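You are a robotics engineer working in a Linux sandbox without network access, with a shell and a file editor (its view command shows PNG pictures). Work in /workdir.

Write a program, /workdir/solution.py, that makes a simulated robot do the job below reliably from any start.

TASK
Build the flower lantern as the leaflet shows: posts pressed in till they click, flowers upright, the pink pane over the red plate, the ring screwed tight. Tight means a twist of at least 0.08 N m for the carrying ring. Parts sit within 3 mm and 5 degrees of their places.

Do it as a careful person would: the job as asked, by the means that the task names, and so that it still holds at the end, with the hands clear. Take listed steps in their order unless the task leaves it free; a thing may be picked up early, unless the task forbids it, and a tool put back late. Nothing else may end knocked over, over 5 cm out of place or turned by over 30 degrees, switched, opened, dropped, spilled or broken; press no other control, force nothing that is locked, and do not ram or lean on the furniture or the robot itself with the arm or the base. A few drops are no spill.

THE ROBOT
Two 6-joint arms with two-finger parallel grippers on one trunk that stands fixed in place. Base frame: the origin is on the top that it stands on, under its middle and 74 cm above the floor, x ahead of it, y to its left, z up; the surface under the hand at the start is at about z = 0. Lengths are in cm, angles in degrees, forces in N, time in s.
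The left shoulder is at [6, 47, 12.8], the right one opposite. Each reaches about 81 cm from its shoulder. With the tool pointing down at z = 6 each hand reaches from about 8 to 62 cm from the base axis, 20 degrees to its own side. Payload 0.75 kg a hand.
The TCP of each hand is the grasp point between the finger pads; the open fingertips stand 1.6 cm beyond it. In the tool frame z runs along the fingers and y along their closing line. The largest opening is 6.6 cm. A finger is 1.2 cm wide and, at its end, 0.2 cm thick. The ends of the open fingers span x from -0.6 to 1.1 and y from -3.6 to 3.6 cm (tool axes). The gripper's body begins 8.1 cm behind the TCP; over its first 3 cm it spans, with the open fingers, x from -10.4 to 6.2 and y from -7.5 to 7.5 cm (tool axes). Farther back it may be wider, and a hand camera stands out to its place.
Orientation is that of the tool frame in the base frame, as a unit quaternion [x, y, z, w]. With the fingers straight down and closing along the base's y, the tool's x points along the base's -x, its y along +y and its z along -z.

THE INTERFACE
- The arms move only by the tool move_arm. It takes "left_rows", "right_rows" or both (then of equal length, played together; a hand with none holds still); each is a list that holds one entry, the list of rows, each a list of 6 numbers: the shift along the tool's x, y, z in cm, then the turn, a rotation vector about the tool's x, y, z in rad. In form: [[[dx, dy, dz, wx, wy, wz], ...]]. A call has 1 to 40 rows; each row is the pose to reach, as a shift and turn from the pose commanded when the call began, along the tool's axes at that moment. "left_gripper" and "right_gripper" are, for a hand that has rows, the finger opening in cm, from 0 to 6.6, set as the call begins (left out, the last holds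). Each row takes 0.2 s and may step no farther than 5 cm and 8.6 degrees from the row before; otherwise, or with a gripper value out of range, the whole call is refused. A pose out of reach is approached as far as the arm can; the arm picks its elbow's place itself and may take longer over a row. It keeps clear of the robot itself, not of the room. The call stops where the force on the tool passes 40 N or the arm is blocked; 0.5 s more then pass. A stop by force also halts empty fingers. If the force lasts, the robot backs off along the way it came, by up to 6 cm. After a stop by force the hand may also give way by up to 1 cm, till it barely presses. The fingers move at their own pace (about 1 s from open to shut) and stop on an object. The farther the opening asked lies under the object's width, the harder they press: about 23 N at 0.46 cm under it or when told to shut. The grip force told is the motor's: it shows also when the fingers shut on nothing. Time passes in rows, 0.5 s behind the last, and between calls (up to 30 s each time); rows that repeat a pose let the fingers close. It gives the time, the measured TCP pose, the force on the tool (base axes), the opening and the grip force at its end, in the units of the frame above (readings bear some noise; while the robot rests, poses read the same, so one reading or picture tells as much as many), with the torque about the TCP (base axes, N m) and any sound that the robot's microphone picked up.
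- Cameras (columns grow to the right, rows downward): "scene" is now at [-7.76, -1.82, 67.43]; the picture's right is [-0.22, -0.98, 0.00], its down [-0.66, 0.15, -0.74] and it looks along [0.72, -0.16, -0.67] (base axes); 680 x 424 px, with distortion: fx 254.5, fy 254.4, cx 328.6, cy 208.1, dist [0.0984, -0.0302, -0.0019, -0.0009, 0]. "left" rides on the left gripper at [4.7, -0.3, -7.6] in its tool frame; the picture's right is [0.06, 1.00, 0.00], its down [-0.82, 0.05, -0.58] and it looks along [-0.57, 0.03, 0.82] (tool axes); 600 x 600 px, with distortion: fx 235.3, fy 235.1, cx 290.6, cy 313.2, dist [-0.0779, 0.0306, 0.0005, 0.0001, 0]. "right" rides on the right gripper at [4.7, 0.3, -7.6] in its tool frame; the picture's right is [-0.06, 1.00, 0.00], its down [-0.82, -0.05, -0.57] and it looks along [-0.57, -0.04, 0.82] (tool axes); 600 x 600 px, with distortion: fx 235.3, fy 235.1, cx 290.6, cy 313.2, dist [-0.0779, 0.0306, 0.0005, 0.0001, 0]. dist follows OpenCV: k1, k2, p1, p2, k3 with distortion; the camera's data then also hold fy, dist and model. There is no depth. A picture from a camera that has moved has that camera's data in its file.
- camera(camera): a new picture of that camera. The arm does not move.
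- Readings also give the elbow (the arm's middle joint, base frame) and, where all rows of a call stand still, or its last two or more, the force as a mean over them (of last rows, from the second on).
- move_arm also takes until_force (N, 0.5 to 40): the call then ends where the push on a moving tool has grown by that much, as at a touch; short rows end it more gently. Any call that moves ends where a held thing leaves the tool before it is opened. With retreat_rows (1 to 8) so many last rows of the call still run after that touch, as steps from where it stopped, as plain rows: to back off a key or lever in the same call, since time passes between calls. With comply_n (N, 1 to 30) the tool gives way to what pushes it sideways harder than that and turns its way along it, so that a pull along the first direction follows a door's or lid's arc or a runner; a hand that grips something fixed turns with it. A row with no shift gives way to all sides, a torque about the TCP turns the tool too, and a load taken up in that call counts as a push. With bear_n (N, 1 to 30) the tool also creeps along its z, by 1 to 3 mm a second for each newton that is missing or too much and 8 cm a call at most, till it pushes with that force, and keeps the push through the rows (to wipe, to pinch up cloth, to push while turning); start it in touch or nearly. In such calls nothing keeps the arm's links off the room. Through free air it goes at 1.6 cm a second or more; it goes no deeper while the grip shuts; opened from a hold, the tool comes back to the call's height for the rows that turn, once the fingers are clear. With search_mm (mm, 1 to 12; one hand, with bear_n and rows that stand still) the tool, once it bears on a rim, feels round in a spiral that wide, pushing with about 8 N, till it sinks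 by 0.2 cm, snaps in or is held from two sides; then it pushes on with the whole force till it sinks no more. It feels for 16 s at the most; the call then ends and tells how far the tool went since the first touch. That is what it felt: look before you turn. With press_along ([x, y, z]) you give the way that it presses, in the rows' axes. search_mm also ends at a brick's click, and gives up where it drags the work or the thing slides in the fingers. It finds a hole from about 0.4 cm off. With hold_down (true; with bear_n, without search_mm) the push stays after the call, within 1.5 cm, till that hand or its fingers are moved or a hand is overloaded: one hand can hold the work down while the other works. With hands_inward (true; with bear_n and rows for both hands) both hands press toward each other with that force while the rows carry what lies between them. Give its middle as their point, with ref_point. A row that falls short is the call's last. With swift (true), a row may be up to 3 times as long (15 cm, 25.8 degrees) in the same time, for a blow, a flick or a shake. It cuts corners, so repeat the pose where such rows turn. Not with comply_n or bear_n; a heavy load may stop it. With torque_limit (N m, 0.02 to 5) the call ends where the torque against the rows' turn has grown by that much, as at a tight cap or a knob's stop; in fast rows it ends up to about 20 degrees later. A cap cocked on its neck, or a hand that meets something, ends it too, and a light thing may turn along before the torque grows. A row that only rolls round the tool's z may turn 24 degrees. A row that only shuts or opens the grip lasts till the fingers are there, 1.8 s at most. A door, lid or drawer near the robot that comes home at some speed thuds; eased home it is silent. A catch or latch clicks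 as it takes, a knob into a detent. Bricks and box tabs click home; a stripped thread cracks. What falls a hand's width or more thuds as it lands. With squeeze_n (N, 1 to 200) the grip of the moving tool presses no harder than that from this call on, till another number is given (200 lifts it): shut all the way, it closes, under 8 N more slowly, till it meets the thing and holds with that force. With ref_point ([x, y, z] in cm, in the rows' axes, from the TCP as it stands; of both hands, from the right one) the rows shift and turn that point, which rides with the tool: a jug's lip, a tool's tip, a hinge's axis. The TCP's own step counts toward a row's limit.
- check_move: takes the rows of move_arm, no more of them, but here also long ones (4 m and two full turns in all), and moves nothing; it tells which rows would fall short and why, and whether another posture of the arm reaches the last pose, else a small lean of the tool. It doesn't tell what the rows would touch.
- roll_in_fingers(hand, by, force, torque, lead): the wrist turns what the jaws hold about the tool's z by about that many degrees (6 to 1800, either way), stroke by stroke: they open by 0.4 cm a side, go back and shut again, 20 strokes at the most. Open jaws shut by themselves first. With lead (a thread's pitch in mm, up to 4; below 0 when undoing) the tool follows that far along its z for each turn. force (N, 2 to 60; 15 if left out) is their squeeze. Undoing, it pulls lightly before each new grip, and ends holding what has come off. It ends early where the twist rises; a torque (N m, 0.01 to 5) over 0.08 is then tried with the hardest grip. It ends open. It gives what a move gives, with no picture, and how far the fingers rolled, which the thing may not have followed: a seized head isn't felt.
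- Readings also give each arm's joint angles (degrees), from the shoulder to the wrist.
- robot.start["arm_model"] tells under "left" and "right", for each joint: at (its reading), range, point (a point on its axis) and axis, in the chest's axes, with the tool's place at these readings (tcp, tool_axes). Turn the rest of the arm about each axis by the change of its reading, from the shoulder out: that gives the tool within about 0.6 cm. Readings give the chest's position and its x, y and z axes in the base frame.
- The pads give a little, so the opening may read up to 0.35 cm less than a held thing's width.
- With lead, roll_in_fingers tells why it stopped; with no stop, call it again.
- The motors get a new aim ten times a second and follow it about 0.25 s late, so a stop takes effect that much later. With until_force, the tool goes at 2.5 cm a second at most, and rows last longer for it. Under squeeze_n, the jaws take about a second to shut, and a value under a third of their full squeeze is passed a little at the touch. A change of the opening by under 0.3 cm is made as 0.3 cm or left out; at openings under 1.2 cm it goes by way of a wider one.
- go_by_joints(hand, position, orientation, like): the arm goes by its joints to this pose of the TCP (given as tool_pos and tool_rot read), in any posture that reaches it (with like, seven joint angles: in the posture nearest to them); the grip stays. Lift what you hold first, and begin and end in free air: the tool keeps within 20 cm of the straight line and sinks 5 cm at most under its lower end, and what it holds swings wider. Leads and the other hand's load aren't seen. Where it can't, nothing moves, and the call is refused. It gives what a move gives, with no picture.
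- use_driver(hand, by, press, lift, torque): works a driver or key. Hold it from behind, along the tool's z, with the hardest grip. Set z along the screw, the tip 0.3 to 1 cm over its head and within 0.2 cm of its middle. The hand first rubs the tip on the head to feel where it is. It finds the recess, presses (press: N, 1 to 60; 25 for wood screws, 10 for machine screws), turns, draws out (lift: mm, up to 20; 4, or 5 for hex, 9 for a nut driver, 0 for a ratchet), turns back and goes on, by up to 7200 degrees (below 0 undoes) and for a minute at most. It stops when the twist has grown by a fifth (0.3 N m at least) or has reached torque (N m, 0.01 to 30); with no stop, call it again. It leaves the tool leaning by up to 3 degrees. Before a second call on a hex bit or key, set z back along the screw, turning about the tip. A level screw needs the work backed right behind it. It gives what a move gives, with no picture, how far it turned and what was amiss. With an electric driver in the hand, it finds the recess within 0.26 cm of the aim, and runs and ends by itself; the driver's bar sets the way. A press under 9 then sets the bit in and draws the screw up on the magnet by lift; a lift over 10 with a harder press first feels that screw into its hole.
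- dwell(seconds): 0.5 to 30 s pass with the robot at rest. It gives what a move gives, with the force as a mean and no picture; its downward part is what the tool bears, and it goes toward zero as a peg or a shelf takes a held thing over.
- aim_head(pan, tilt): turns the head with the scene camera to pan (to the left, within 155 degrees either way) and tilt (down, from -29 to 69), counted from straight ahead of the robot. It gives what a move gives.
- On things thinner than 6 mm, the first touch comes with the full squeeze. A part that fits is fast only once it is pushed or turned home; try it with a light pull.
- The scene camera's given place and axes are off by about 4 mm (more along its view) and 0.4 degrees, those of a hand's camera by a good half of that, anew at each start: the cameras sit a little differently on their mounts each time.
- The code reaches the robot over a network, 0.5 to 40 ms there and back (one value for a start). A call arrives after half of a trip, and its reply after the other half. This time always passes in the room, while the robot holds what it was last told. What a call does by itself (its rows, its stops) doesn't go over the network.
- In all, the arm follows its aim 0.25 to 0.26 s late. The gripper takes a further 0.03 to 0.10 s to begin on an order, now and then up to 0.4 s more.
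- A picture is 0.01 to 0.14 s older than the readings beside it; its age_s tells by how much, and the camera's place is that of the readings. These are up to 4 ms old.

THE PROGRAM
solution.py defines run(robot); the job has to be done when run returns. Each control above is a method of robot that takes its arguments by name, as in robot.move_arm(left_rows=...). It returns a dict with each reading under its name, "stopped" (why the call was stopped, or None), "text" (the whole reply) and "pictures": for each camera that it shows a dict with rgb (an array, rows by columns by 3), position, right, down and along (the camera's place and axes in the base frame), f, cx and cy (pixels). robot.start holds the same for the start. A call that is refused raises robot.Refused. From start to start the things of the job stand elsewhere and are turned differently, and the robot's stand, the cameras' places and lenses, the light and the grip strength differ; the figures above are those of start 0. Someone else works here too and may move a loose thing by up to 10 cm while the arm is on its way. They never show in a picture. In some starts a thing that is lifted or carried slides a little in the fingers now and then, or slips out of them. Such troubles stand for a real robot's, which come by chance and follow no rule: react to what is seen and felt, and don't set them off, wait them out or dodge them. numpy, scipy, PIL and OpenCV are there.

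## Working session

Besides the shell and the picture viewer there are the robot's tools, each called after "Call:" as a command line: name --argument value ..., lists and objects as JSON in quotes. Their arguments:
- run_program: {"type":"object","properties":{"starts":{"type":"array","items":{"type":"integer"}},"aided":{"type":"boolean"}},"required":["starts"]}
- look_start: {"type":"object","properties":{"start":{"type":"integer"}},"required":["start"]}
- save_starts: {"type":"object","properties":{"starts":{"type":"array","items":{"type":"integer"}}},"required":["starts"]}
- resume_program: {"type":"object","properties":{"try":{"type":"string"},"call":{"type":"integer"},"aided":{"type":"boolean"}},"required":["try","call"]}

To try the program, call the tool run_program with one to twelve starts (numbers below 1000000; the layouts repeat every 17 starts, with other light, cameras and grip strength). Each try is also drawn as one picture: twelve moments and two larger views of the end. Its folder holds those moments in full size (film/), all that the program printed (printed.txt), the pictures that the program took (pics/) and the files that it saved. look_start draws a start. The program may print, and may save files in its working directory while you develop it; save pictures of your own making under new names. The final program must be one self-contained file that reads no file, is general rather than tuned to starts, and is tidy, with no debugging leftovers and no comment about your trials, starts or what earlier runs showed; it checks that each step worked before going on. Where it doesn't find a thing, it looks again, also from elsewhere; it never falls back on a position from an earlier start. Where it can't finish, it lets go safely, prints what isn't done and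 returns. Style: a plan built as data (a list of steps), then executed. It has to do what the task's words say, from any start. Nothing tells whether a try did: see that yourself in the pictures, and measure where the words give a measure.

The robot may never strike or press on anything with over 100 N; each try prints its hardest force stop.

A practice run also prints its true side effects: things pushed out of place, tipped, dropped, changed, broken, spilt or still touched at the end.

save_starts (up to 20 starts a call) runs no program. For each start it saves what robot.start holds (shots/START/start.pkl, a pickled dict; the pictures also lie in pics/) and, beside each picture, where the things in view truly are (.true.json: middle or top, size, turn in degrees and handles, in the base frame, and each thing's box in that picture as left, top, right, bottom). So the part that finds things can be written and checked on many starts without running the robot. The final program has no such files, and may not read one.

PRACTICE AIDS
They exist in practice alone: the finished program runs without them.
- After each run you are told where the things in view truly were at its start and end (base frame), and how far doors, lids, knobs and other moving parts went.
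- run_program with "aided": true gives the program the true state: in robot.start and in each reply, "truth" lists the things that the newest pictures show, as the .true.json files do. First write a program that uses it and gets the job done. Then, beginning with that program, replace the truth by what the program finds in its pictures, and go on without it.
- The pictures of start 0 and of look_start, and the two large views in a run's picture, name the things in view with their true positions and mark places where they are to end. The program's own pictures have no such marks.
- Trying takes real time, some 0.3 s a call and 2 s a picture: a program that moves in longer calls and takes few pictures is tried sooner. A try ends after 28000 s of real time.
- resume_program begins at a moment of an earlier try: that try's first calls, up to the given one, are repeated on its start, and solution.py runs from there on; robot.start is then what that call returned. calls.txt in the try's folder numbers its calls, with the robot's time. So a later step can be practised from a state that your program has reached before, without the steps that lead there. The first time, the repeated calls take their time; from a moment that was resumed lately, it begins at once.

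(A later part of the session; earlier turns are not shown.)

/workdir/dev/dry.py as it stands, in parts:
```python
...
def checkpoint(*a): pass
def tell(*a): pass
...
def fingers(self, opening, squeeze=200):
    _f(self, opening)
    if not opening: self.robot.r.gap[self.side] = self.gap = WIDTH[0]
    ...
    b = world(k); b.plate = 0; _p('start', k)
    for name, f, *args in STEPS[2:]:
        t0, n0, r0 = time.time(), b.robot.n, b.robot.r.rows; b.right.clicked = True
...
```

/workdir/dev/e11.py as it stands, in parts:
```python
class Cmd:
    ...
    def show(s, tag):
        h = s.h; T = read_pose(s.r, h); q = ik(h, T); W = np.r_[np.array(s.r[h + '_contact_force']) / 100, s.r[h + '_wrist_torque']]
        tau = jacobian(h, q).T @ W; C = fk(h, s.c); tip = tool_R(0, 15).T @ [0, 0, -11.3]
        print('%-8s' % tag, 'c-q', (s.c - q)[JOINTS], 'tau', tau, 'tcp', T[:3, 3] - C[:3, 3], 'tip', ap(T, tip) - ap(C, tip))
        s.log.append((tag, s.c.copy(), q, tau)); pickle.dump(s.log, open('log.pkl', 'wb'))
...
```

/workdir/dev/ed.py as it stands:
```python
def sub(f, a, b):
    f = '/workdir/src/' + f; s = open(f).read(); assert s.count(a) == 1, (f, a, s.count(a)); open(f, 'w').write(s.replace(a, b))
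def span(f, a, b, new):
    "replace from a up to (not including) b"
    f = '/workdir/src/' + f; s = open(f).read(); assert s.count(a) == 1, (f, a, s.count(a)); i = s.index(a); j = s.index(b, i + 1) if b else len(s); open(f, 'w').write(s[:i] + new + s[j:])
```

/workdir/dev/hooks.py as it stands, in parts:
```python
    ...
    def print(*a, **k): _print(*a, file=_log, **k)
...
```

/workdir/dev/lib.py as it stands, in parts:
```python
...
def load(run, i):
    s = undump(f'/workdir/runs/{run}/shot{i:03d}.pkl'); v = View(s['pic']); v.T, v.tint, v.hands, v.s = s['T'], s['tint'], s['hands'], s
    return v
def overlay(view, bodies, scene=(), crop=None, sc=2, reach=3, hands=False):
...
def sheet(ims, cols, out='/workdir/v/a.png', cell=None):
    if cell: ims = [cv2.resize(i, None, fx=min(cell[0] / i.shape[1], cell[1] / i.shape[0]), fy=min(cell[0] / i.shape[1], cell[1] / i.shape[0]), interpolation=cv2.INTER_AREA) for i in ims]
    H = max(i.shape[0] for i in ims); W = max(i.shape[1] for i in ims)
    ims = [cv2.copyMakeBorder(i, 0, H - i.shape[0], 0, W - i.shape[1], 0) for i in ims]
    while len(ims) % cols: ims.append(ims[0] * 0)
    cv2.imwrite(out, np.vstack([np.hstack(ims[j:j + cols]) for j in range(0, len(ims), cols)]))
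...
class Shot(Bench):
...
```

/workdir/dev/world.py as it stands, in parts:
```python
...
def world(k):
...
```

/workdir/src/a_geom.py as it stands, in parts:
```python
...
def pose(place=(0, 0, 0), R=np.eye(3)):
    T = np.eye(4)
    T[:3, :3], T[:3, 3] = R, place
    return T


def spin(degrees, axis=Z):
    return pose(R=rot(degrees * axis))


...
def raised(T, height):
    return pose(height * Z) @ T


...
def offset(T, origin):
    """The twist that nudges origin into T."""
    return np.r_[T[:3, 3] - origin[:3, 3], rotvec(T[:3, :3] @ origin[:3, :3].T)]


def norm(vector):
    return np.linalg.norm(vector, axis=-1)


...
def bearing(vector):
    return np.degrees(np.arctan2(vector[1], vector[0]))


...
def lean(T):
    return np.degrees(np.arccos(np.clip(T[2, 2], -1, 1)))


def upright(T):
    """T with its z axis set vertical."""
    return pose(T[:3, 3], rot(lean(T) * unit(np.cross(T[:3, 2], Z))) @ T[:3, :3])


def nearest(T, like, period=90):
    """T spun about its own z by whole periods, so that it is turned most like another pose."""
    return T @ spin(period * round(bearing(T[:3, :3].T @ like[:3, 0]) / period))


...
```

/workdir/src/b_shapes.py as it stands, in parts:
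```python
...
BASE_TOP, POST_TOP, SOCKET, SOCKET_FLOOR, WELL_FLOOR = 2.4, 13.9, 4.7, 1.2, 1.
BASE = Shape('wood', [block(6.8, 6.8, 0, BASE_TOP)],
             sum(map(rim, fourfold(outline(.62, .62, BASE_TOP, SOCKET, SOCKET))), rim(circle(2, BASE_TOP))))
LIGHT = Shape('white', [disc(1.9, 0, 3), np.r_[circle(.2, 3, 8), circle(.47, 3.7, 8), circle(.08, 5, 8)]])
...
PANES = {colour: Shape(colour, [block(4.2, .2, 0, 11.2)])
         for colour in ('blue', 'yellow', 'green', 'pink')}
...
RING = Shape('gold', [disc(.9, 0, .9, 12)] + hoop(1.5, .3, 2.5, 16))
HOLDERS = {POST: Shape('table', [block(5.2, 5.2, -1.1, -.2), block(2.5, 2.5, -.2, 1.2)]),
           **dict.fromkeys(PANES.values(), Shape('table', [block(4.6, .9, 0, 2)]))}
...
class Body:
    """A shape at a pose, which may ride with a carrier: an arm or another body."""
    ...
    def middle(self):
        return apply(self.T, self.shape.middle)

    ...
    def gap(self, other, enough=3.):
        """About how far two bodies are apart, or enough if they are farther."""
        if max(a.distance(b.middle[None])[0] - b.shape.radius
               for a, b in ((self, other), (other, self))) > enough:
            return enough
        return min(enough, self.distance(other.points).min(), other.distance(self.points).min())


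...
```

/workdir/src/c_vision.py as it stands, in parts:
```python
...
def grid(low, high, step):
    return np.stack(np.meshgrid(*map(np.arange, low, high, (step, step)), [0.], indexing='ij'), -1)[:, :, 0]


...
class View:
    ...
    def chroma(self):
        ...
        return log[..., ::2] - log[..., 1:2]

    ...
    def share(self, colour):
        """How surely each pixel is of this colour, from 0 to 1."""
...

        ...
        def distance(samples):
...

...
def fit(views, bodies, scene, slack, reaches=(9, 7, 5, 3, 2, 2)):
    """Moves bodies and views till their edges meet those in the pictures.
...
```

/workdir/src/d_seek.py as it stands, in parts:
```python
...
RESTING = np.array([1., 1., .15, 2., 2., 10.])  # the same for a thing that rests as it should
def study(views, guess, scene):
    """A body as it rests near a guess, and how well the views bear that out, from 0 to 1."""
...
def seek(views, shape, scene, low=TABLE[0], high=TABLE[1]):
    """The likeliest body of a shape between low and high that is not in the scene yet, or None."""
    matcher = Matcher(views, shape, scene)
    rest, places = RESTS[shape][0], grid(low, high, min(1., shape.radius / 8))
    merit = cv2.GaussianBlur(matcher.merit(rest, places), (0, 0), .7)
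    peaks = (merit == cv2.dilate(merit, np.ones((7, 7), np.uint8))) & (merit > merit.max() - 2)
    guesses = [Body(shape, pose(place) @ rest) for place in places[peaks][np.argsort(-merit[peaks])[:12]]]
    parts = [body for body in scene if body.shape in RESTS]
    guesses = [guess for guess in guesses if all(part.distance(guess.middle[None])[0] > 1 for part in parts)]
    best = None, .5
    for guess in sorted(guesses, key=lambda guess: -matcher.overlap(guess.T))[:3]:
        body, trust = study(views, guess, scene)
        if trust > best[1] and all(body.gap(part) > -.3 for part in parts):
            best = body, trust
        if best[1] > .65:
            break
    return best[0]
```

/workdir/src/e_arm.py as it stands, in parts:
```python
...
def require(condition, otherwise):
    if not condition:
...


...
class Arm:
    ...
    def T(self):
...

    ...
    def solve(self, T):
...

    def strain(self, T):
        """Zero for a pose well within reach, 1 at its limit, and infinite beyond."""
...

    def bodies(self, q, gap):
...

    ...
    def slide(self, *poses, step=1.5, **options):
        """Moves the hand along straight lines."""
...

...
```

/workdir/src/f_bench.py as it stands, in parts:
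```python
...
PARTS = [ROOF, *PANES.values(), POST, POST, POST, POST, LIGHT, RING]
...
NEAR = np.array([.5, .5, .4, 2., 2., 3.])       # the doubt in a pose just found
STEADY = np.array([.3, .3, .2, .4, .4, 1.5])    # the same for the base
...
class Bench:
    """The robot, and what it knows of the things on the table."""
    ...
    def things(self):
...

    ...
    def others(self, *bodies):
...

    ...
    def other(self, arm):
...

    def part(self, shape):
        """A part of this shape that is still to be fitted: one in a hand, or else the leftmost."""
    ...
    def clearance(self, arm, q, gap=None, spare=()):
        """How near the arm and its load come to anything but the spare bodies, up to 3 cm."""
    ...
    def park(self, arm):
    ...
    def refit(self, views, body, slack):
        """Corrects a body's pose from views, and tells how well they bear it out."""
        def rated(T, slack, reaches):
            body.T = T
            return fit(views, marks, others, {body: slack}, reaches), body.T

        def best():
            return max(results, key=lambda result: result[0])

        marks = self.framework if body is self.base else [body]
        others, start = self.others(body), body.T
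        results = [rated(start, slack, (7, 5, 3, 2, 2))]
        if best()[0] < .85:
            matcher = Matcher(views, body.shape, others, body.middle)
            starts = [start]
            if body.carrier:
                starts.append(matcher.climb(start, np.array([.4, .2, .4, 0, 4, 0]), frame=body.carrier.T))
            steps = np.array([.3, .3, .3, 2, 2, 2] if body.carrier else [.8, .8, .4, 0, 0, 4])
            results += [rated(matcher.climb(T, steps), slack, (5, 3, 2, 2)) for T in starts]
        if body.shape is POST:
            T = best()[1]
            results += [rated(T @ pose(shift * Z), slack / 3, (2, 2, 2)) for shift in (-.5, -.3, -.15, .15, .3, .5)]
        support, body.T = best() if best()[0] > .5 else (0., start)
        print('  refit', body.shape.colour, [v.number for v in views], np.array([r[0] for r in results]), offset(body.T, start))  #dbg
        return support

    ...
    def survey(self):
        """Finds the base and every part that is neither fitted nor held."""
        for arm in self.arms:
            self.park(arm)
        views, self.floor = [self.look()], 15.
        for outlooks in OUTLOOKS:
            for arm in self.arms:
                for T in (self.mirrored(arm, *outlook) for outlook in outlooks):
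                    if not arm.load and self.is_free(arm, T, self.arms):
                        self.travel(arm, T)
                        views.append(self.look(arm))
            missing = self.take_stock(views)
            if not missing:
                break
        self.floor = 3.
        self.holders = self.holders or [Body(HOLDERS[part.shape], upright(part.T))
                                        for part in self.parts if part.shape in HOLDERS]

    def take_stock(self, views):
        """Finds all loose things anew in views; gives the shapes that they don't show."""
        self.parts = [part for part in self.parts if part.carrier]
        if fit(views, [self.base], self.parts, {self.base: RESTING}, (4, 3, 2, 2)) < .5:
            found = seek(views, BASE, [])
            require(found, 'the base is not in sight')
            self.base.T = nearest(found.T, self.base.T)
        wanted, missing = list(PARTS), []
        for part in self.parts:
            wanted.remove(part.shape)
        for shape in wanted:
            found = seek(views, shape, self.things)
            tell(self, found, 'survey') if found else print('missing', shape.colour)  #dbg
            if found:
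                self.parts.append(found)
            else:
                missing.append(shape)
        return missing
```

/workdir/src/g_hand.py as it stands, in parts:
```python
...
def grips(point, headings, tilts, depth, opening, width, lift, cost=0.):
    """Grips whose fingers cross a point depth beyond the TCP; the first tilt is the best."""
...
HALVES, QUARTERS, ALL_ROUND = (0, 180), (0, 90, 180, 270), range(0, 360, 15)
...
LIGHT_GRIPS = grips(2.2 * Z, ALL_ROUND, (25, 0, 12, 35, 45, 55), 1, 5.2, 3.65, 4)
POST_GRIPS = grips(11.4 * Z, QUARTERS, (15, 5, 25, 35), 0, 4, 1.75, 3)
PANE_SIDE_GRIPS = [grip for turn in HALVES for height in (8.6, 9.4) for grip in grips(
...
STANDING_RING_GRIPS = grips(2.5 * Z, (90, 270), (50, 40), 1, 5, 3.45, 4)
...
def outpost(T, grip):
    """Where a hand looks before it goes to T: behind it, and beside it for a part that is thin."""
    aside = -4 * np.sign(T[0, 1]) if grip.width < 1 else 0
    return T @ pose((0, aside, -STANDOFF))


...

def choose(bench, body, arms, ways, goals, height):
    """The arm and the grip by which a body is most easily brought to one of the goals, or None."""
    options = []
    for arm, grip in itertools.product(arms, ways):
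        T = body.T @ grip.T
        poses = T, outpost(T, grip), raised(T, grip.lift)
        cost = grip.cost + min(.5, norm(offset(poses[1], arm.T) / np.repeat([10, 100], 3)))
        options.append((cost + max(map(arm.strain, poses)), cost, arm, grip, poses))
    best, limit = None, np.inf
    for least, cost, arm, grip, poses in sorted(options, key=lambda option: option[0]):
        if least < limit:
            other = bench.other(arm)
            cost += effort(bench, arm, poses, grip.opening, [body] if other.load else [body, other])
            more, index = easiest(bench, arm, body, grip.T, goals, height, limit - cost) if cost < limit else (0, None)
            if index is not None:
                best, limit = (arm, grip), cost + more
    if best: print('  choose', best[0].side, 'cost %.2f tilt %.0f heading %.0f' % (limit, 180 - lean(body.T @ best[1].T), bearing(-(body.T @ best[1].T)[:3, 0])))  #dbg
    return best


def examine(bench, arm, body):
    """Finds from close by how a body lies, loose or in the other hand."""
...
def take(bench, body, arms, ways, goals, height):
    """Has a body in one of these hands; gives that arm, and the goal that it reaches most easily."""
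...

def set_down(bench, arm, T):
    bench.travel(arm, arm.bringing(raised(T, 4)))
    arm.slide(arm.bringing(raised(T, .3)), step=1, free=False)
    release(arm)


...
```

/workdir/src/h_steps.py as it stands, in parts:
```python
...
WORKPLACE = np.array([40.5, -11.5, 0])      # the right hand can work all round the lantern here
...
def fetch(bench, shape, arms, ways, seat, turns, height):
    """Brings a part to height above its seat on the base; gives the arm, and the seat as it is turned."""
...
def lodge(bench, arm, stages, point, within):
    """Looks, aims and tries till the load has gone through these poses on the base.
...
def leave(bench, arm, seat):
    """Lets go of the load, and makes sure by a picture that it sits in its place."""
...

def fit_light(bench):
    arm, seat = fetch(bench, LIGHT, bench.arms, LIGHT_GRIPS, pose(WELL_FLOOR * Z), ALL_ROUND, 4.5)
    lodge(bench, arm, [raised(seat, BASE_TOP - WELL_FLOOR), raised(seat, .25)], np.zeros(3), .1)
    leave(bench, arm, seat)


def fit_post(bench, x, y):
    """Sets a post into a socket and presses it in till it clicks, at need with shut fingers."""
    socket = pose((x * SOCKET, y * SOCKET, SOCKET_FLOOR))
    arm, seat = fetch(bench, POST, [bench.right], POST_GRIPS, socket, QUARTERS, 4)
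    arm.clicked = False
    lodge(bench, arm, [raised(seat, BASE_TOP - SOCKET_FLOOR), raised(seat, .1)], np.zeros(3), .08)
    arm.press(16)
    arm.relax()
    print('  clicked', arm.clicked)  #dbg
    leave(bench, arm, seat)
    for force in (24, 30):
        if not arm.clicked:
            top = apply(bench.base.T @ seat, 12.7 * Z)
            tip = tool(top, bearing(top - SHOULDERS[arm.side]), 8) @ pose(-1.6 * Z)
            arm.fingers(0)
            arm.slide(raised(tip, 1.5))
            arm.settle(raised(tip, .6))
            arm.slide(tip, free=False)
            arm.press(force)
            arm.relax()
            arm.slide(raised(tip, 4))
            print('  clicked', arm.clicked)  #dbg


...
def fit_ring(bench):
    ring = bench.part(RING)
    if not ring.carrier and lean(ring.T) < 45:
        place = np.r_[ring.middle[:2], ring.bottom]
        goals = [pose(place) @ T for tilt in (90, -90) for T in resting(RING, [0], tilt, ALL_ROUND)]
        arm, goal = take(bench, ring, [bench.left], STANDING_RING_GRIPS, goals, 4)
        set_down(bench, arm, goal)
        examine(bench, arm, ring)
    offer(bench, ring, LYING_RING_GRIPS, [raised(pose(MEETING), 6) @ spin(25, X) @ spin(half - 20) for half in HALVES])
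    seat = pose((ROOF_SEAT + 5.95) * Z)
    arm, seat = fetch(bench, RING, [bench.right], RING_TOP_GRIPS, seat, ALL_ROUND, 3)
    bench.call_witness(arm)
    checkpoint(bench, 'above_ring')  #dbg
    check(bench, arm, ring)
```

View /workdir/v/a.png

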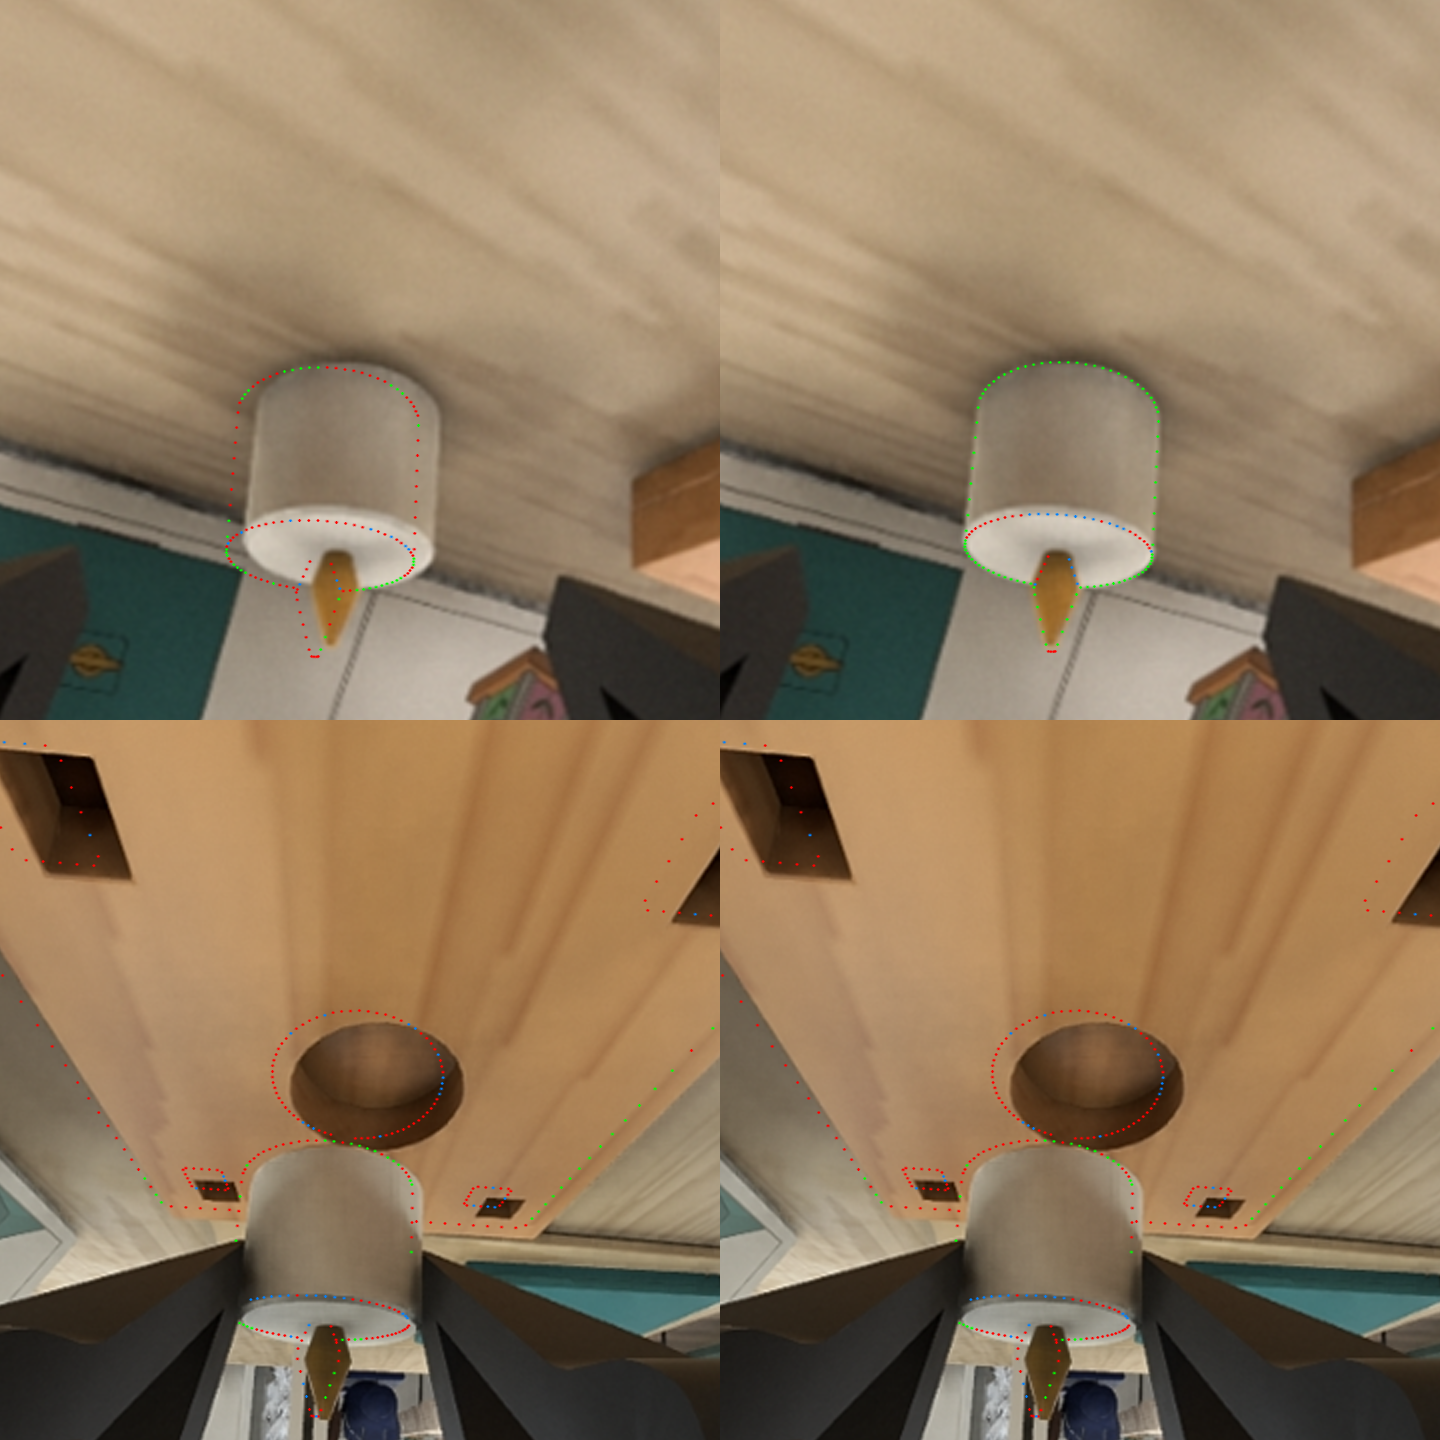

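```bash
cd /workdir && cat > dev/t.py <<'EOF'
exec(open('/workdir/dev/lib.py').read())
v=load('021_start7',24); b=Shot(v); l=b.part(LIGHT); T=b.base.T
for reaches in ((7,5,3,2,2),(12,9,7,5,3,2,2),(20,14,9,6,4,3,2,2)):
  for sl in (STEADY,NEAR):
    b.base.T=T; print(reaches, fit([v],[b.base],b.things,{b.base:sl},reaches), offset(b.base.T,T))
ch=v.chroma()-v.tint
print(ch[100,320], ch[200,250], ch[200,400], ch[250,170], v.tint)
sheet([overlay(v,[b.base],b.things,sc=1), cv2.cvtColor((v.share('wood')*255).astype(np.uint8),cv2.COLOR_GRAY2BGR)],2)
EOF
python dev/t.py; head -3 runs/021_start7/log.txt; tail -28 runs/021_start7/log.txt | cut -c1-200 | head -14
```

```text
(7, 5, 3, 2, 2) 0.4686818137627399 [ 0.23 -0.19  0.   -0.84 -0.07 -0.48]
(7, 5, 3, 2, 2) 0.48382851346813005 [ 0.16 -0.28 -0.   -2.   -1.29  0.24]
(12, 9, 7, 5, 3, 2, 2) 0.9656260324493482 [ 0.44 -0.04  0.3  -1.26  0.29 -0.32]
(12, 9, 7, 5, 3, 2, 2) 0.9427264674519471 [ 0.44 -0.05  0.3  -1.34  0.32 -0.34]
(20, 14, 9, 6, 4, 3, 2, 2) 0.9713549822758991 [ 0.44 -0.04  0.3  -1.26  0.29 -0.32]
(20, 14, 9, 6, 4, 3, 2, 2) 0.9427264390781374 [ 0.44 -0.05  0.3  -1.34  0.32 -0.34]
[ 0.19 -0.26] [ 0.13 -0.08] [ 0.17 -0.17] [0.   0.02] [ 0.1  -0.22]
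calibrated 12 0.36927954790973705 [-0.01 -0.   -0.01] [-0.78 -0.07 -0.06  5.94  0.88 -0.2   0.08 -1.11 -0.47  0.32  0.29 -0.5   0.13 -0.11 -0.1 ] [ 0.6  -0.32 -0.14 -5.63  2.17  2.03  0.45  1.29 -0.64 -0.22  0.02 -0.29 -0.06  0.01  0.04]
== cal call 30 clock 81 real 141 cpu 22
survey teal [ 52.93 -29.71   0.97] yaw 90.6 lean 1.0 | true c [52.5, -29.8, 4.3] yaw -180.0 tilt 0 foot [0.9, 7.6] dxy [0.44 0.03]
  gap 4.75 32.5 [-0.03  0.02 -0.01 -0.29 -0.04 -0.04]
  examine 22 trust 0.88 wood [ 40.65 -10.57   0.03] yaw 89.8 lean 1.1 | true c [39.9, -10.6, 1.2] yaw -90.0 tilt 0 foot [0.0, 2.4] dxy [0.73 0.01]
== base call 61 clock 151 real 383 cpu 74
  choose left cost 1.14 tilt 44 heading -47
  examine 23 trust 0.89 white [46.73 45.51 -0.15] yaw 33.7 lean 1.4 | true c [46.8, 45.3, 2.5] yaw 129.0 tilt 0 foot [0.0, 5.0] dxy [-0.06  0.15]
  choose left cost 0.75 tilt 44 heading -57
  at grasp [ 0.02  0.04 -0.07  0.16 -0.    0.41]
  gap 3.65 32.9 [ 0.12  0.11 -0.02  0.37  0.38  0.58]
  measure 24 0.91 [ 0.21  0.07  0.17 -0.69 -0.34 -0.1 ]
  check [0.38] base [ 0.15 -0.08  0.05 -0.32 -0.42  0.08]
Traceback (most recent call last):
  File "solution.py", line 1441, in go
    f(b, *args); checkpoint(b, name)
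    ~^^^^^^^^^^
```

View /workdir/v/a.png

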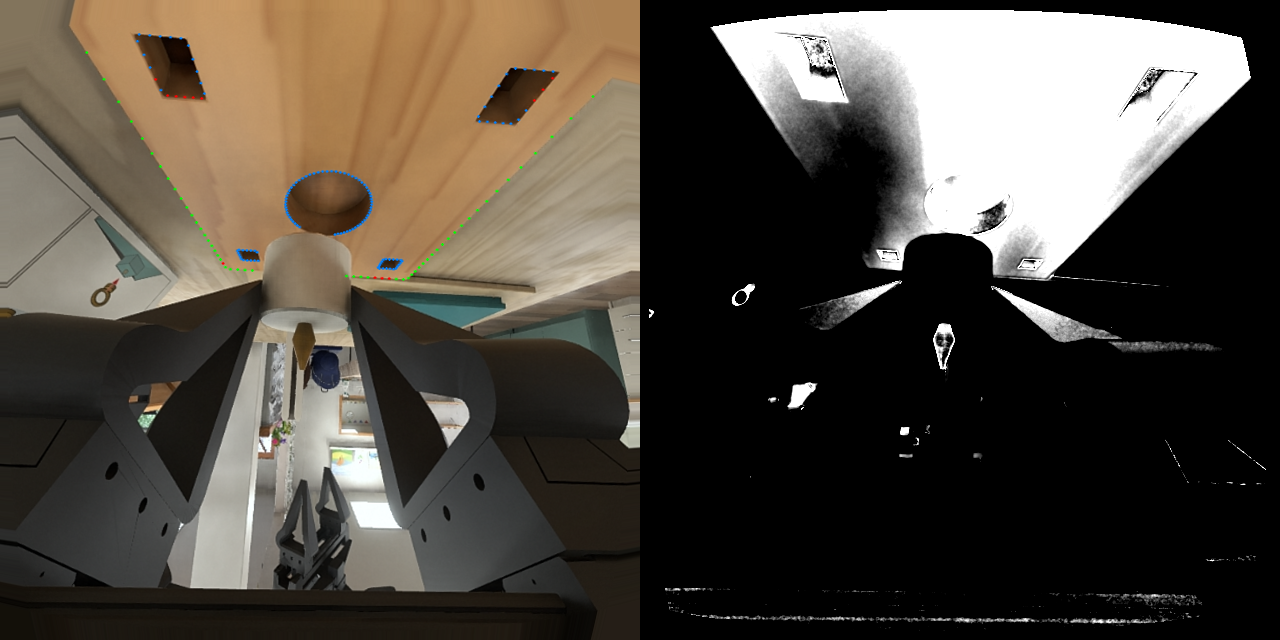

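```bash
cd /workdir && python - <<'EOF'
exec(open('/workdir/dev/ed.py').read())
F='f_bench.py'
sub(F, """        if best()[0] < .85:
            matcher""", """        if best()[0] < .85:
            results.append(rated(start, slack, (18, 13, 9, 6, 4, 3, 2, 2)))
        if best()[0] < .85:
            matcher""")
EOF
cat > dev/t.py <<'EOF'
exec(open('/workdir/dev/world.py').read())
def print(*a, **k): __builtins__.print(*a, **k)
for k in range(17):
    b=world(k)
    try: l=b.part(LIGHT)
    except Trouble: print(k,'no light'); continue
    ring=[p for p in b.parts if p.shape is RING]
    print(k,'base',b.base.T[:2,3],'light',l.middle,'lean %.0f'%lean(l.T), 'panes',[(p.shape.colour[0],p.T[:2,3]) for p in b.parts if p.shape in PANES.values()], 'ring', ring[0].middle if ring else None)
    b.base.T=pose(WORKPLACE)
    choose(b,l,b.arms,LIGHT_GRIPS,[b.base.T@pose(Z)@spin(t) for t in ALL_ROUND],4.5)
EOF
python dev/t.py
```

```text
0 base [42.7 -1.8] light [63.4 25.9  2.5] lean 0 panes [('b', array([41.5, 21.2])), ('y', array([54.3, 20.4])), ('g', array([35.1, 21.6])), ('p', array([47.9, 20.8]))] ring [39.6  33.3   3.05]
  choose left cost 1.22 tilt 45 heading -75
1 base [43.1 -5.1] light [34.9 32.1  3.4] lean 0 panes [('b', array([44.8, 18.8])), ('y', array([57.6, 20.1])), ('g', array([38.5, 18.2])), ('p', array([51.2, 19.5]))] ring [41.1  30.5   3.05]
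  choose left cost 1.32 tilt 45 heading -95
2 base [40.7 -3.2] light [50.6 36.3  3.4] lean 0 panes [('b', array([43.1, 19.8])), ('y', array([55.9, 19.4])), ('g', array([36.7, 20. ])), ('p', array([49.5, 19.6]))] ring [40.8  31.9   3.05]
  choose left cost 1.27 tilt 45 heading -56
3 base [46.5 -8.8] light [51.   6.2  2.5] lean 0 panes [('b', array([44.8, 20.2])), ('y', array([57.5, 21.1])), ('g', array([38.4, 19.8])), ('p', array([51.1, 20.7]))] ring [41.   33.3   1.55]
  choose left cost 1.77 tilt 45 heading 1
4 base [40.5 -6.8] light [57.9 17.6  3.4] lean 0 panes [('b', array([41. , 21.3])), ('y', array([53.8, 21.6])), ('g', array([34.6, 21.2])), ('p', array([47.4, 21.4]))] ring [44.1  33.5   1.55]
5 base [40.3 -5.8] light [31.4 35.4  3. ] lean 20 panes [('b', array([44.3, 20. ])), ('y', array([57.1, 20.4])), ('g', array([37.9, 19.8])), ('p', array([50.7, 20.2]))] ring [43.9  34.3   1.55]
  choose left cost 2.19 tilt 33 heading -144
6 base [46.5 -7.1] light [60.8 -1.7  2.5] lean 0 panes [('b', array([42.1, 18.2])), ('y', array([54.6, 20.8])), ('g', array([35.8, 16.8])), ('p', array([48.3, 19.5]))] ring [41.4  32.    1.55]
  choose right cost 1.74 tilt 45 heading 61
7 base [49.9 -3.7] light [46.8 45.3  2.5] lean 0 panes [('b', array([43.1, 19. ])), ('y', array([55.9, 19. ])), ('g', array([36.7, 19. ])), ('p', array([49.5, 19. ]))] ring [51.   31.5   1.55]
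  choose left cost 1.29 tilt 45 heading -51
8 base [42.8 -7.3] light [44.4  6.1  2.5] lean 0 panes [('b', array([44. , 21.1])), ('y', array([56.7, 22.7])), ('g', array([37.6, 20.3])), ('p', array([50.3, 21.9]))] ring [38.8  35.4   1.55]
  choose right cost 2.45 tilt 45 heading 68
9 base [49.6 -4.9] light [31.5  1.4  2.5] lean 0 panes [('b', array([43.1, 19. ])), ('y', array([55.9, 19. ])), ('g', array([36.7, 19. ])), ('p', array([49.5, 19. ]))] ring [48.3  33.2   1.55]
  choose left cost 4.63 tilt 45 heading -152
10 base [49.6 -2.1] light [31.8 25.   3. ] lean 28 panes [('b', array([44.5, 19.9])), ('y', array([57.2, 21.4])), ('g', array([38.1, 19.1])), ('p', array([50.8, 20.7]))] ring [40.4  31.4   3.05]
  choose left cost 2.31 tilt 42 heading -124
11 base [44.  -6.7] light [61.  16.3  3. ] lean 23 panes [('b', array([41.8, 19.8])), ('y', array([54.6, 20.6])), ('g', array([35.4, 19.3])), ('p', array([48.2, 20.2]))] ring [42.   33.4   1.55]
12 base [48.9 -9.8] light [33.7 40.5  2.5] lean 0 panes [('b', array([43.8, 18.7])), ('y', array([56.5, 19.7])), ('g', array([37.4, 18.3])), ('p', array([50.2, 19.2]))] ring [47.9  31.    1.55]
  choose left cost 1.48 tilt 45 heading -79
13 base [50.2 -1. ] light [36.8  5.2  2.5] lean 0 panes [('b', array([42. , 20.2])), ('y', array([54.8, 19.9])), ('g', array([35.6, 20.4])), ('p', array([48.4, 20. ]))] ring [50.3  33.8   1.55]
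  choose right cost 1.01 tilt 35 heading 87
14 base [40.1 -4.5] light [44.6 42.5  2.5] lean 0 panes [('b', array([43.1, 19. ])), ('y', array([55.9, 19. ])), ('g', array([36.7, 19. ])), ('p', array([49.5, 19. ]))] ring [42.9  33.5   1.55]
  choose left cost 1.30 tilt 45 heading -59
15 base [49.1 -7.7] light [36.  31.6  3.4] lean 0 panes [('b', array([43.6, 18.2])), ('y', array([56.4, 18.8])), ('g', array([37.2, 17.9])), ('p', array([50. , 18.5]))] ring [44.4  31.7   1.55]
  choose left cost 1.31 tilt 45 heading -89
16 base [43.2 -3.8] light [61.7 -7.2  2.5] lean 0 panes [('b', array([44.3, 19.4])), ('y', array([57.1, 19.3])), ('g', array([37.9, 19.5])), ('p', array([50.7, 19.4]))] ring [44.5  31.7   1.55]
  choose right cost 1.23 tilt 45 heading 55
```

```bash
cd /workdir && python - <<'EOF'
exec(open('/workdir/dev/ed.py').read())
F='g_hand.py'
sub(F, "POST_GRIPS =", """CRAMPED_LIGHT_GRIPS = (grips(2.6 * Z, range(0, 360, 10), (0, -6, 6, 14, 24, 35, 45), 1.1, 4.7, 3.65, 4)
                       + grips(3.8 * Z, range(0, 360, 10), (0, 12, 24, 36, 48), 1.1, 2, .8, 4, 1.))
POST_GRIPS =""")
sub(F, "if grip.width < 1 else 0", "if grip.width < .5 else 0")
sub(F, "def choose(bench, body, arms, ways, goals, height):", "def choose(bench, body, arms, ways, goals, height, limit=np.inf):")
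sub(F, "    best, limit = None, np.inf\n", "    best = None\n")
sub(F, "def set_down(", '''def free_spot(bench, body):
    """A place on the table that both hands reach, away from other things."""
    spots = sorted(grid((42, -3), (55, 10), 2).reshape(-1, 3), key=lambda spot: norm(spot - (50, 2, 0)))
    return max(spots, key=lambda spot: min(7, *(other.distance(spot[None])[0] for other in bench.others(body))))


def set_down(''')
F='h_steps.py'
span(F, "def fit_light(", "def fit_post(", '''def fit_light(bench):
    """Sets the light into the well; if it stands cramped, it is first put down in the open."""
    light, seat = bench.part(LIGHT), pose(WELL_FLOOR * Z)
    goals = [bench.base.T @ seat @ spin(turn) for turn in ALL_ROUND]
    if not light.carrier and not choose(bench, light, bench.arms, LIGHT_GRIPS, goals, 4.5, 3.5):
        goals = [pose(free_spot(bench, light)) @ spin(turn) for turn in ALL_ROUND]
        set_down(bench, *take(bench, light, bench.arms, CRAMPED_LIGHT_GRIPS, goals, 4))
    arm, seat = fetch(bench, LIGHT, bench.arms, LIGHT_GRIPS, seat, ALL_ROUND, 4.5)
    lodge(bench, arm, [raised(seat, BASE_TOP - WELL_FLOOR), raised(seat, .25)], np.zeros(3), .1)
    leave(bench, arm, seat)


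''')
sub(F, """        arm, goal = take(bench, ring, [bench.left], STANDING_RING_GRIPS, goals, 4)
        set_down(bench, arm, goal)
        examine(bench, arm, ring)
""", """        set_down(bench, *take(bench, ring, [bench.left], STANDING_RING_GRIPS, goals, 4))
        examine(bench, bench.left, ring)
""")
F='f_bench.py'
span(F, "        self.floor = 3.\n        self.holders", None, '''        self.floor = 3.
        self.holders = [Body(HOLDERS[part.shape], upright(part.T)) for part in self.parts
                        if part.shape in HOLDERS and not part.carrier and self.base.gap(part) > 1]

    def take_stock(self, views):
        """Finds all loose things anew in views, first where they were; gives the shapes that they don't show."""
        guesses = [part for part in self.parts if not part.carrier]
        self.parts = [part for part in self.parts if part.carrier]
        if fit(views, [self.base], self.parts, {self.base: RESTING}, (4, 3, 2, 2)) < .5:
            found = seek(views, BASE, [])
            require(found, 'the base is not in sight')
            self.base.T = nearest(found.T, self.base.T)
        for guess in guesses:
            found, trust = study(views, guess, self.things)
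            tell(self, found, 'again %.2f' % trust)  #dbg
            if trust > .55 and all(found.gap(part) > -.3 for part in self.parts if not part.carrier):
                self.parts.append(found)
        wanted, missing = list(PARTS), []
        for part in self.parts:
            wanted.remove(part.shape)
        for shape in wanted:
            found = seek(views, shape, self.things)
            tell(self, found, 'survey') if found else print('missing', shape.colour)  #dbg
            if found:
                self.parts.append(found)
            else:
                missing.append(shape)
        return missing
''')
open('/workdir/src/i_plan.py','w').write('''# -------------------------------------------------------------------------------------- plan

PLAN = [
    ('calibrate the arms', Bench.calibrate),
    ('find the parts', Bench.survey),
    ('bring the base to the workplace', bring_base),
    ('set the light into the well', fit_light),
    ('press in the far left post', fit_post, 1, 1),
    ('press in the far right post', fit_post, 1, -1),
    ('press in the near left post', fit_post, -1, 1),
    ('press in the near right post', fit_post, -1, -1),
    ('find the red plate', find_plate),
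    ('slide in the blue pane', fit_pane, 'blue', 180),
    ('slide in the yellow pane', fit_pane, 'yellow', -90),
    ('slide in the green pane', fit_pane, 'green', 90),
    ('slide in the pink pane', fit_pane, 'pink', 0),
    ('put on the roof', fit_roof),
    ('set the ring on its stud', fit_ring),
]
ATTEMPTS = 4


def get_clear(bench):
    """Raises each hand, an empty one first, till it and its load are clear of other things."""
    for arm in sorted(bench.arms, key=lambda arm: arm.load is not None):
        if not arm.load and arm.gap < 1.5:
            arm.fingers(2)
        for _ in range(5):
            if bench.clearance(arm, arm.q) < 1.5 and arm.strain(raised(arm.T, 3)) < np.inf:
                arm.slide(raised(arm.T, 3), step=1)


def carry_out(bench, title, action, *arguments):
    """Does one step, and after any trouble looks at everything anew and tries again."""
    for attempt in range(ATTEMPTS):
        try:
            if attempt and bench.base:
                get_clear(bench)
                bench.survey()
            action(bench, *arguments)
            checkpoint(bench, title)  #dbg
            return True
        except (Trouble, bench.robot.Refused) as trouble:
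            print(f'Trouble in trying to {title}: {trouble}')
            print(traceback.format_exc()); checkpoint(bench, 'trouble%d' % bench.robot.n)  #dbg
    return False


def withdraw(bench):
    """Puts down whatever is still held, and takes the hands away."""
    for arm in bench.arms:
        try:
            get_clear(bench)
            if arm.load:
                shift = free_spot(bench, arm.load) - np.r_[arm.load.middle[:2], arm.load.bottom]
                set_down(bench, arm, pose(shift) @ arm.load.T)
            bench.park(arm)
        except (Trouble, bench.robot.Refused) as trouble:
            print(f'Trouble in withdrawing the {arm.side} hand: {trouble}')


def run(robot):
    bench = Bench(robot)
    undone = list(itertools.dropwhile(lambda step: carry_out(bench, *step), PLAN))
    withdraw(bench)
    print('Not done: ' + '; '.join(step[0] for step in undone) if undone else 'The lantern is built.')
''')
EOF
cat > dev/x2.py <<'EOF'
NAMES = 'cal survey base light post1 post2 post3 post4 plate blue yellow green pink roof ring tight'.split()
STEPS = [(n, *s[1:]) for n, s in zip(NAMES, PLAN)]
def go(b, first=None, last=None):
    try:
        for step in STEPS[NAMES.index(first) if first else 0: NAMES.index(last) + 1 if last else None]:
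            if not carry_out(b, *step): break
    except Exception:
        print(traceback.format_exc()); checkpoint(b, 'fail')
EOF
sed -i 's/for name, f, \*args in STEPS\[2:\]:/for name, f, *args in [s for s in STEPS[2:] if not os.environ.get("S") or s[0] in os.environ["S"].split()]:/' dev/dry.py
S="base light" python dev/dry.py 4 11 9 10 5 8
```

```text
start 4
  choose right cost 0.57 tilt 20 heading 119
  choose right cost 0.07 tilt 20 heading 119
base calls 11 rows 50 cpu 1.0
  TROUBLE there is no way to take hold of the part [<FrameSummary file /workdir/src/h_steps.py, line 97 in fit_light>, <FrameSummary file /workdir/src/g_hand.py, line 134 in take>, <FrameSummary file /workdir/src/g_hand.py, line 102 in pick>]
light calls 0 rows 0 cpu 9.7
start 11
  choose right cost 0.52 tilt 20 heading 99
  choose right cost 0.02 tilt 20 heading 99
base calls 11 rows 38 cpu 0.9
  TROUBLE there is no way to take hold of the part [<FrameSummary file /workdir/src/h_steps.py, line 97 in fit_light>, <FrameSummary file /workdir/src/g_hand.py, line 134 in take>, <FrameSummary file /workdir/src/g_hand.py, line 102 in pick>]
light calls 0 rows 0 cpu 3.5
start 9
  choose right cost 0.65 tilt 20 heading 61
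  choose right cost 0.15 tilt 20 heading 61
base calls 11 rows 39 cpu 0.8
  choose left cost 2.54 tilt 24 heading -152
  choose left cost 2.04 tilt 24 heading -152
  choose left cost 1.97 tilt 45 heading -15
  choose left cost 1.47 tilt 45 heading -15
light calls 26 rows 160 cpu 65.8
start 10
  choose right cost 0.86 tilt 30 heading 65
  choose right cost 0.36 tilt 30 heading 65
base calls 11 rows 39 cpu 1.1
  choose left cost 2.31 tilt 42 heading -124
  choose left cost 2.31 tilt 42 heading -124
  choose left cost 1.81 tilt 42 heading -124
light calls 15 rows 90 cpu 23.1
start 5
  choose right cost 0.58 tilt 20 heading 127
  choose right cost 0.08 tilt 20 heading 127
base calls 11 rows 50 cpu 0.9
  choose left cost 2.19 tilt 33 heading -144
  choose left cost 2.19 tilt 33 heading -144
  choose left cost 1.69 tilt 33 heading -144
light calls 15 rows 91 cpu 28.3
start 8
  choose right cost 0.54 tilt 20 heading 79
  choose right cost 0.04 tilt 20 heading 79
base calls 11 rows 31 cpu 1.2
  choose right cost 2.45 tilt 45 heading 68
  choose right cost 2.45 tilt 45 heading 68
  choose right cost 1.95 tilt 45 heading 68
light calls 14 rows 51 cpu 26.8
```

```bash
cd /workdir && cat > dev/t.py <<'EOF'
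exec(open('/workdir/dev/world.py').read())
for k in (4,11):
    b=world(k); l=b.part(LIGHT); b.base.T=pose(WORKPLACE); print(k,l.middle,l.T[:3,2], free_spot(b,l))
    res=[]
    for name,gs in (('body',grips(2.6 * Z, range(0, 360, 10), (0, -6, 6, 14, 24, 35, 45,55,65), 1.1, 4.7, 3.65, 4)),('flame',grips(3.8 * Z, range(0, 360, 10), (0, 12, 24, 36, 48,60), 1.1, 2, .8, 4, 1.))):
      for g in gs:
        for arm in b.arms:
            T=l.T@g.T
            st=[arm.strain(P) for P in (T,outpost(T,g),raised(T,4))]
            if st[0]<np.inf:
                c=[b.clearance(arm,arm.solve(P),g.opening,[l,b.other(arm)]) for P in (T,outpost(T,g),raised(T,4))]
                res.append((min(c),name,arm.side,round(180-lean(T)),round(bearing(-T[:3,0])),np.array(st),np.array(c),arm.solve(T)))
    for r in sorted(res,key=lambda r:-r[0])[:10]: print('  ',*r[1:])
EOF
python dev/t.py
```

```text
4 [57.9 17.6  3.4] [0. 0. 1.] [50.  3.  0.]
   body left 6 174 [0.68 0.87 0.91] [0.22 1.05 1.06] [-30.41  53.41  39.22   2.5   81.91 155.36]
   body left 6 -176 [0.68 0.96 0.98] [0.05 0.67 0.66] [-30.74  54.19  37.72   3.44  83.16 145.  ]
   flame left 12 -6 [0.24 0.33 0.45] [-0.13  0.66  0.93] [-31.33  46.5   50.7    5.37  72.   -26.51]
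   flame left 12 -16 [0.2  0.27 0.39] [-0.16  0.5   0.74] [-30.59  45.75  52.11   3.18  70.55 -15.35]
   body left 14 4 [0.16 0.21 0.33] [-0.2  -0.13 -0.06] [-32.44  46.54  53.26   8.85  69.09 -38.8 ]
   flame left 60 -106 [0.48 0.66 0.55] [-0.21  1.11  0.25] [-11.74  60.3   43.6  -59.89  86.7  104.15]
   flame left 12 4 [0.32 0.43 0.53] [-0.22  0.52  0.74] [-32.01  47.67  48.51   7.3   74.19 -37.41]
   body left 6 134 [0.92 0.93 0.93] [-0.23 -0.16 -0.14] [ -28.91   53.03   39.95   -1.78   81.28 -162.73]
   flame left 12 -26 [0.17 0.24 0.37] [-0.28  0.24  0.55] [-29.81  45.4   52.75   0.84  69.88  -4.02]
   body left 14 -26 [0.01 0.02 0.17] [-0.28  0.6   0.77] [-29.86  44.14  57.75   1.04  64.15  -4.2 ]
11 [61.  16.3  3. ] [0.39 0.03 0.92] [50.  3.  0.]
   flame left 28 -40 [0.79 0.78  inf] [0.69 1.85 1.2 ] [-20.67  57.63  34.34 -26.31  76.68  27.02]
   body left 28 -41 [0.71 0.71 0.96] [-0.14  0.98  0.44] [-20.97  57.41  36.65 -26.01  75.56  27.57]
   flame left 25 -32 [0.61 0.57 0.87] [-0.16  1.81  1.31] [-22.57  54.29  39.61 -20.47  71.98  16.38]
   flame left 38 -36 [0.   0.   0.07] [-0.4   0.44 -0.04] [-19.42  46.65  59.29 -37.11  55.26  39.19]
   flame left 60 -48 [0.43 0.34 0.49] [-0.4   1.8   0.77] [-12.33  60.08  45.2  -62.71  74.9   72.65]
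   body left 56 -53 [0.56 0.5  0.61] [-0.4   0.85  0.11] [-13.19  61.56  41.68 -57.5   76.83  69.2 ]
   flame left 42 -43 [0.18 0.05 0.29] [-0.43  0.58  0.68] [-17.23  51.03  52.71 -42.86  63.5   49.28]
   body left 24 -33 [0.55 0.51 0.77] [-0.45  0.94  0.69] [-22.83  54.33  41.44 -20.32  71.1   16.7 ]
   flame left 46 -50 [0.53 0.47 0.67] [-0.5   1.5   1.11] [-15.49  57.47  42.11 -46.68  73.55  55.91]
   flame left 25 1 [0.14 0.01 0.3 ] [-0.5   0.32  1.11] [-32.96  46.97  53.75  14.45  58.02 -39.  ]
```

```bash
cd /workdir && cat > dev/t.py <<'EOF'
exec(open('/workdir/dev/world.py').read())
for k in (4,11):
    b=world(k); l=b.part(LIGHT); b.base.T=pose(WORKPLACE); print(k,l.middle,l.T[:3,2], free_spot(b,l))
    for name,gs in (('body',grips(2.7 * Z, range(0, 360, 8), range(-48,70,6), 1.2, 4.7, 3.65, 4)),('flame',grips(3.8 * Z, range(0, 360, 8), range(-48,70,6), 1.2, 2, .8, 4, 1.))):
      res=[]
      for g in gs:
        for arm in [b.left]:
            T=l.T@g.T
            st=[arm.strain(P) for P in (T,outpost(T,g),raised(T,2))]
            if max(st)<np.inf:
                c=[b.clearance(arm,arm.solve(P),g.opening,[l,b.other(arm)]) for P in (T,outpost(T,g),raised(T,2))]
                own=arm.bodies(arm.solve(T),g.opening)[:3]
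                res.append((min(c),name,arm.side,'local',round(np.degrees(np.arctan2(g.T[2,0],-g.T[2,2]))),round(bearing(-g.T[:3,0])),'world',round(180-lean(T)),round(bearing(-T[:3,0])),np.array(st),np.array(c),arm.solve(T), np.array([min(x.gap(y) for y in b.others(l)) for x in own])))
      for r in sorted(res,key=lambda r:-r[0])[:6]: print('  ',*r[1:])
EOF
python dev/t.py
```

```text
4 [57.9 17.6  3.4] [0. 0. 1.] [50.  3.  0.]
   body left local 6 -104 world 6 170 [0.82 0.87 0.82] [0.41 1.27 0.69] [-30.27  53.11  39.43   2.1   81.84 159.54] [0.41 1.74 0.92]
   body left local 6 -96 world 6 178 [0.65 0.92 0.78] [0.4  1.05 0.32] [-30.55  53.62  38.44   2.89  82.67 151.22] [0.4  2.04 0.42]
   body left local -12 80 world 12 -6 [0.2  0.26 0.28] [-0.03  0.39  0.02] [-31.34  46.85  51.98   5.42  70.38 -26.68] [-0.03  0.02  1.82]
   body left local -12 64 world 12 -22 [0.14 0.18 0.22] [-0.16  0.88  0.6 ] [-30.13  45.87  53.82   1.81  68.44  -8.62] [-0.16  1.13  1.05]
   body left local -12 72 world 12 -14 [0.16 0.21 0.24] [-0.17  0.74  0.56] [-30.75  46.23  53.14   3.68  69.17 -17.71] [-0.17  0.56  1.57]
   body left local -12 88 world 12 2 [0.26 0.34 0.34] [-0.21  0.04 -0.15] [-31.89  47.73  50.32   7.    72.07 -35.47] [ 0.11 -0.21  2.07]
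   flame left local 6 -104 world 6 170 [0.82 0.99 0.83] [0.66 1.02 0.74] [-30.27  52.98  37.56   2.09  83.83 159.61] [1.41 0.75 0.66]
   flame left local -6 72 world 6 -14 [0.67 0.97 0.81] [0.33 1.02 0.53] [-30.12  52.78  37.95   1.67  83.5  -16.23] [0.33 0.84 0.52]
   flame left local -6 64 world 6 -22 [0.65 0.94 0.79] [0.05 0.82 0.32] [-29.82  52.52  38.46   0.82  83.08  -7.88] [0.28 1.13 0.05]
   flame left local 12 -104 world 12 170 [0.76 0.77 0.77] [0.02 0.6  0.27] [-31.05  46.05  51.34   4.52  71.44 157.93] [0.53 0.69 0.02]
   flame left local -12 72 world 12 -14 [0.2  0.28 0.29] [-0.04  0.56  0.36] [-30.75  45.77  51.88   3.64  70.89 -17.6 ] [-0.04  0.21  0.4 ]
   flame left local -66 -16 world 66 -102 [0.23 0.29 0.23] [-0.08  1.27 -0.08] [-10.59  58.25  51.54 -66.86  83.3  108.72] [ 0.07  3.   -0.08]
11 [61.  16.3  3. ] [0.39 0.03 0.92] [50.  3.  0.]
   body left local -36 -56 world 31 -45 [0.79 0.81 0.9 ] [-0.11  1.05 -0.11] [-19.76  58.96  34.33 -29.71  77.73  34.02] [ 0.    3.   -0.11]
   body left local -36 -48 world 28 -39 [0.59 0.56 0.68] [-0.19  1.06 -0.08] [-21.17  55.34  40.31 -25.57  72.63  26.31] [-0.01  3.   -0.19]
   body left local 48 104 world 48 125 [0.71 0.71 0.77] [-0.27  0.94  0.05] [ -14.75   61.81   36.58  -48.9    78.68 -119.89] [-0.27  0.16  3.  ]
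   body left local 36 176 world 14 177 [0.75 0.75 0.88] [-0.33  1.56  0.45] [-30.21  56.    35.54   3.31  75.3  152.33] [-0.33  2.29  1.88]
   body left local -54 -80 world 55 -53 [0.6  0.57 0.63] [-0.33  0.85 -0.36] [-13.26  62.04  39.9  -56.31  77.85  67.84] [-0.33  3.    0.21]
   body left local -42 -56 world 35 -43 [0.32 0.23 0.38] [-0.46  0.4  -0.24] [-18.93  52.65  48.45 -34.98  66.78  40.31] [-0.46  3.   -0.13]
   flame left local -36 -48 world 28 -39 [0.74 0.72 0.86] [0.41 1.9  0.51] [-20.99  56.66  35.81 -25.22  75.58  25.06] [0.41 3.   0.84]
   flame left local -42 -64 world 39 -49 [0.69 0.67 0.78] [0.25 1.21 1.18] [-17.36  58.12  37.19 -38.16  76.    45.25] [0.25 3.   1.21]
   flame left local -42 -56 world 35 -43 [0.43 0.35 0.5 ] [0.14 1.14 0.74] [-18.76  53.35  45.13 -34.4   69.03  38.84] [0.14 3.   0.85]
   flame left local 36 168 world 15 171 [0.9  0.9  0.89] [0.03 1.71 1.23] [-28.39  54.58  36.62  -1.64  73.78 161.9 ] [0.03 1.53 2.45]
   flame left local -54 -80 world 55 -53 [0.73 0.71 0.78] [-0.11  2.09  0.21] [-13.14  62.96  36.11 -55.82  79.56  65.48] [-0.11  3.    1.87]
   flame left local -36 -40 world 25 -32 [0.61 0.57 0.72] [-0.16  1.9   0.12] [-22.53  54.17  39.68 -20.47  72.05  16.39] [-0.16  3.    0.75]
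```

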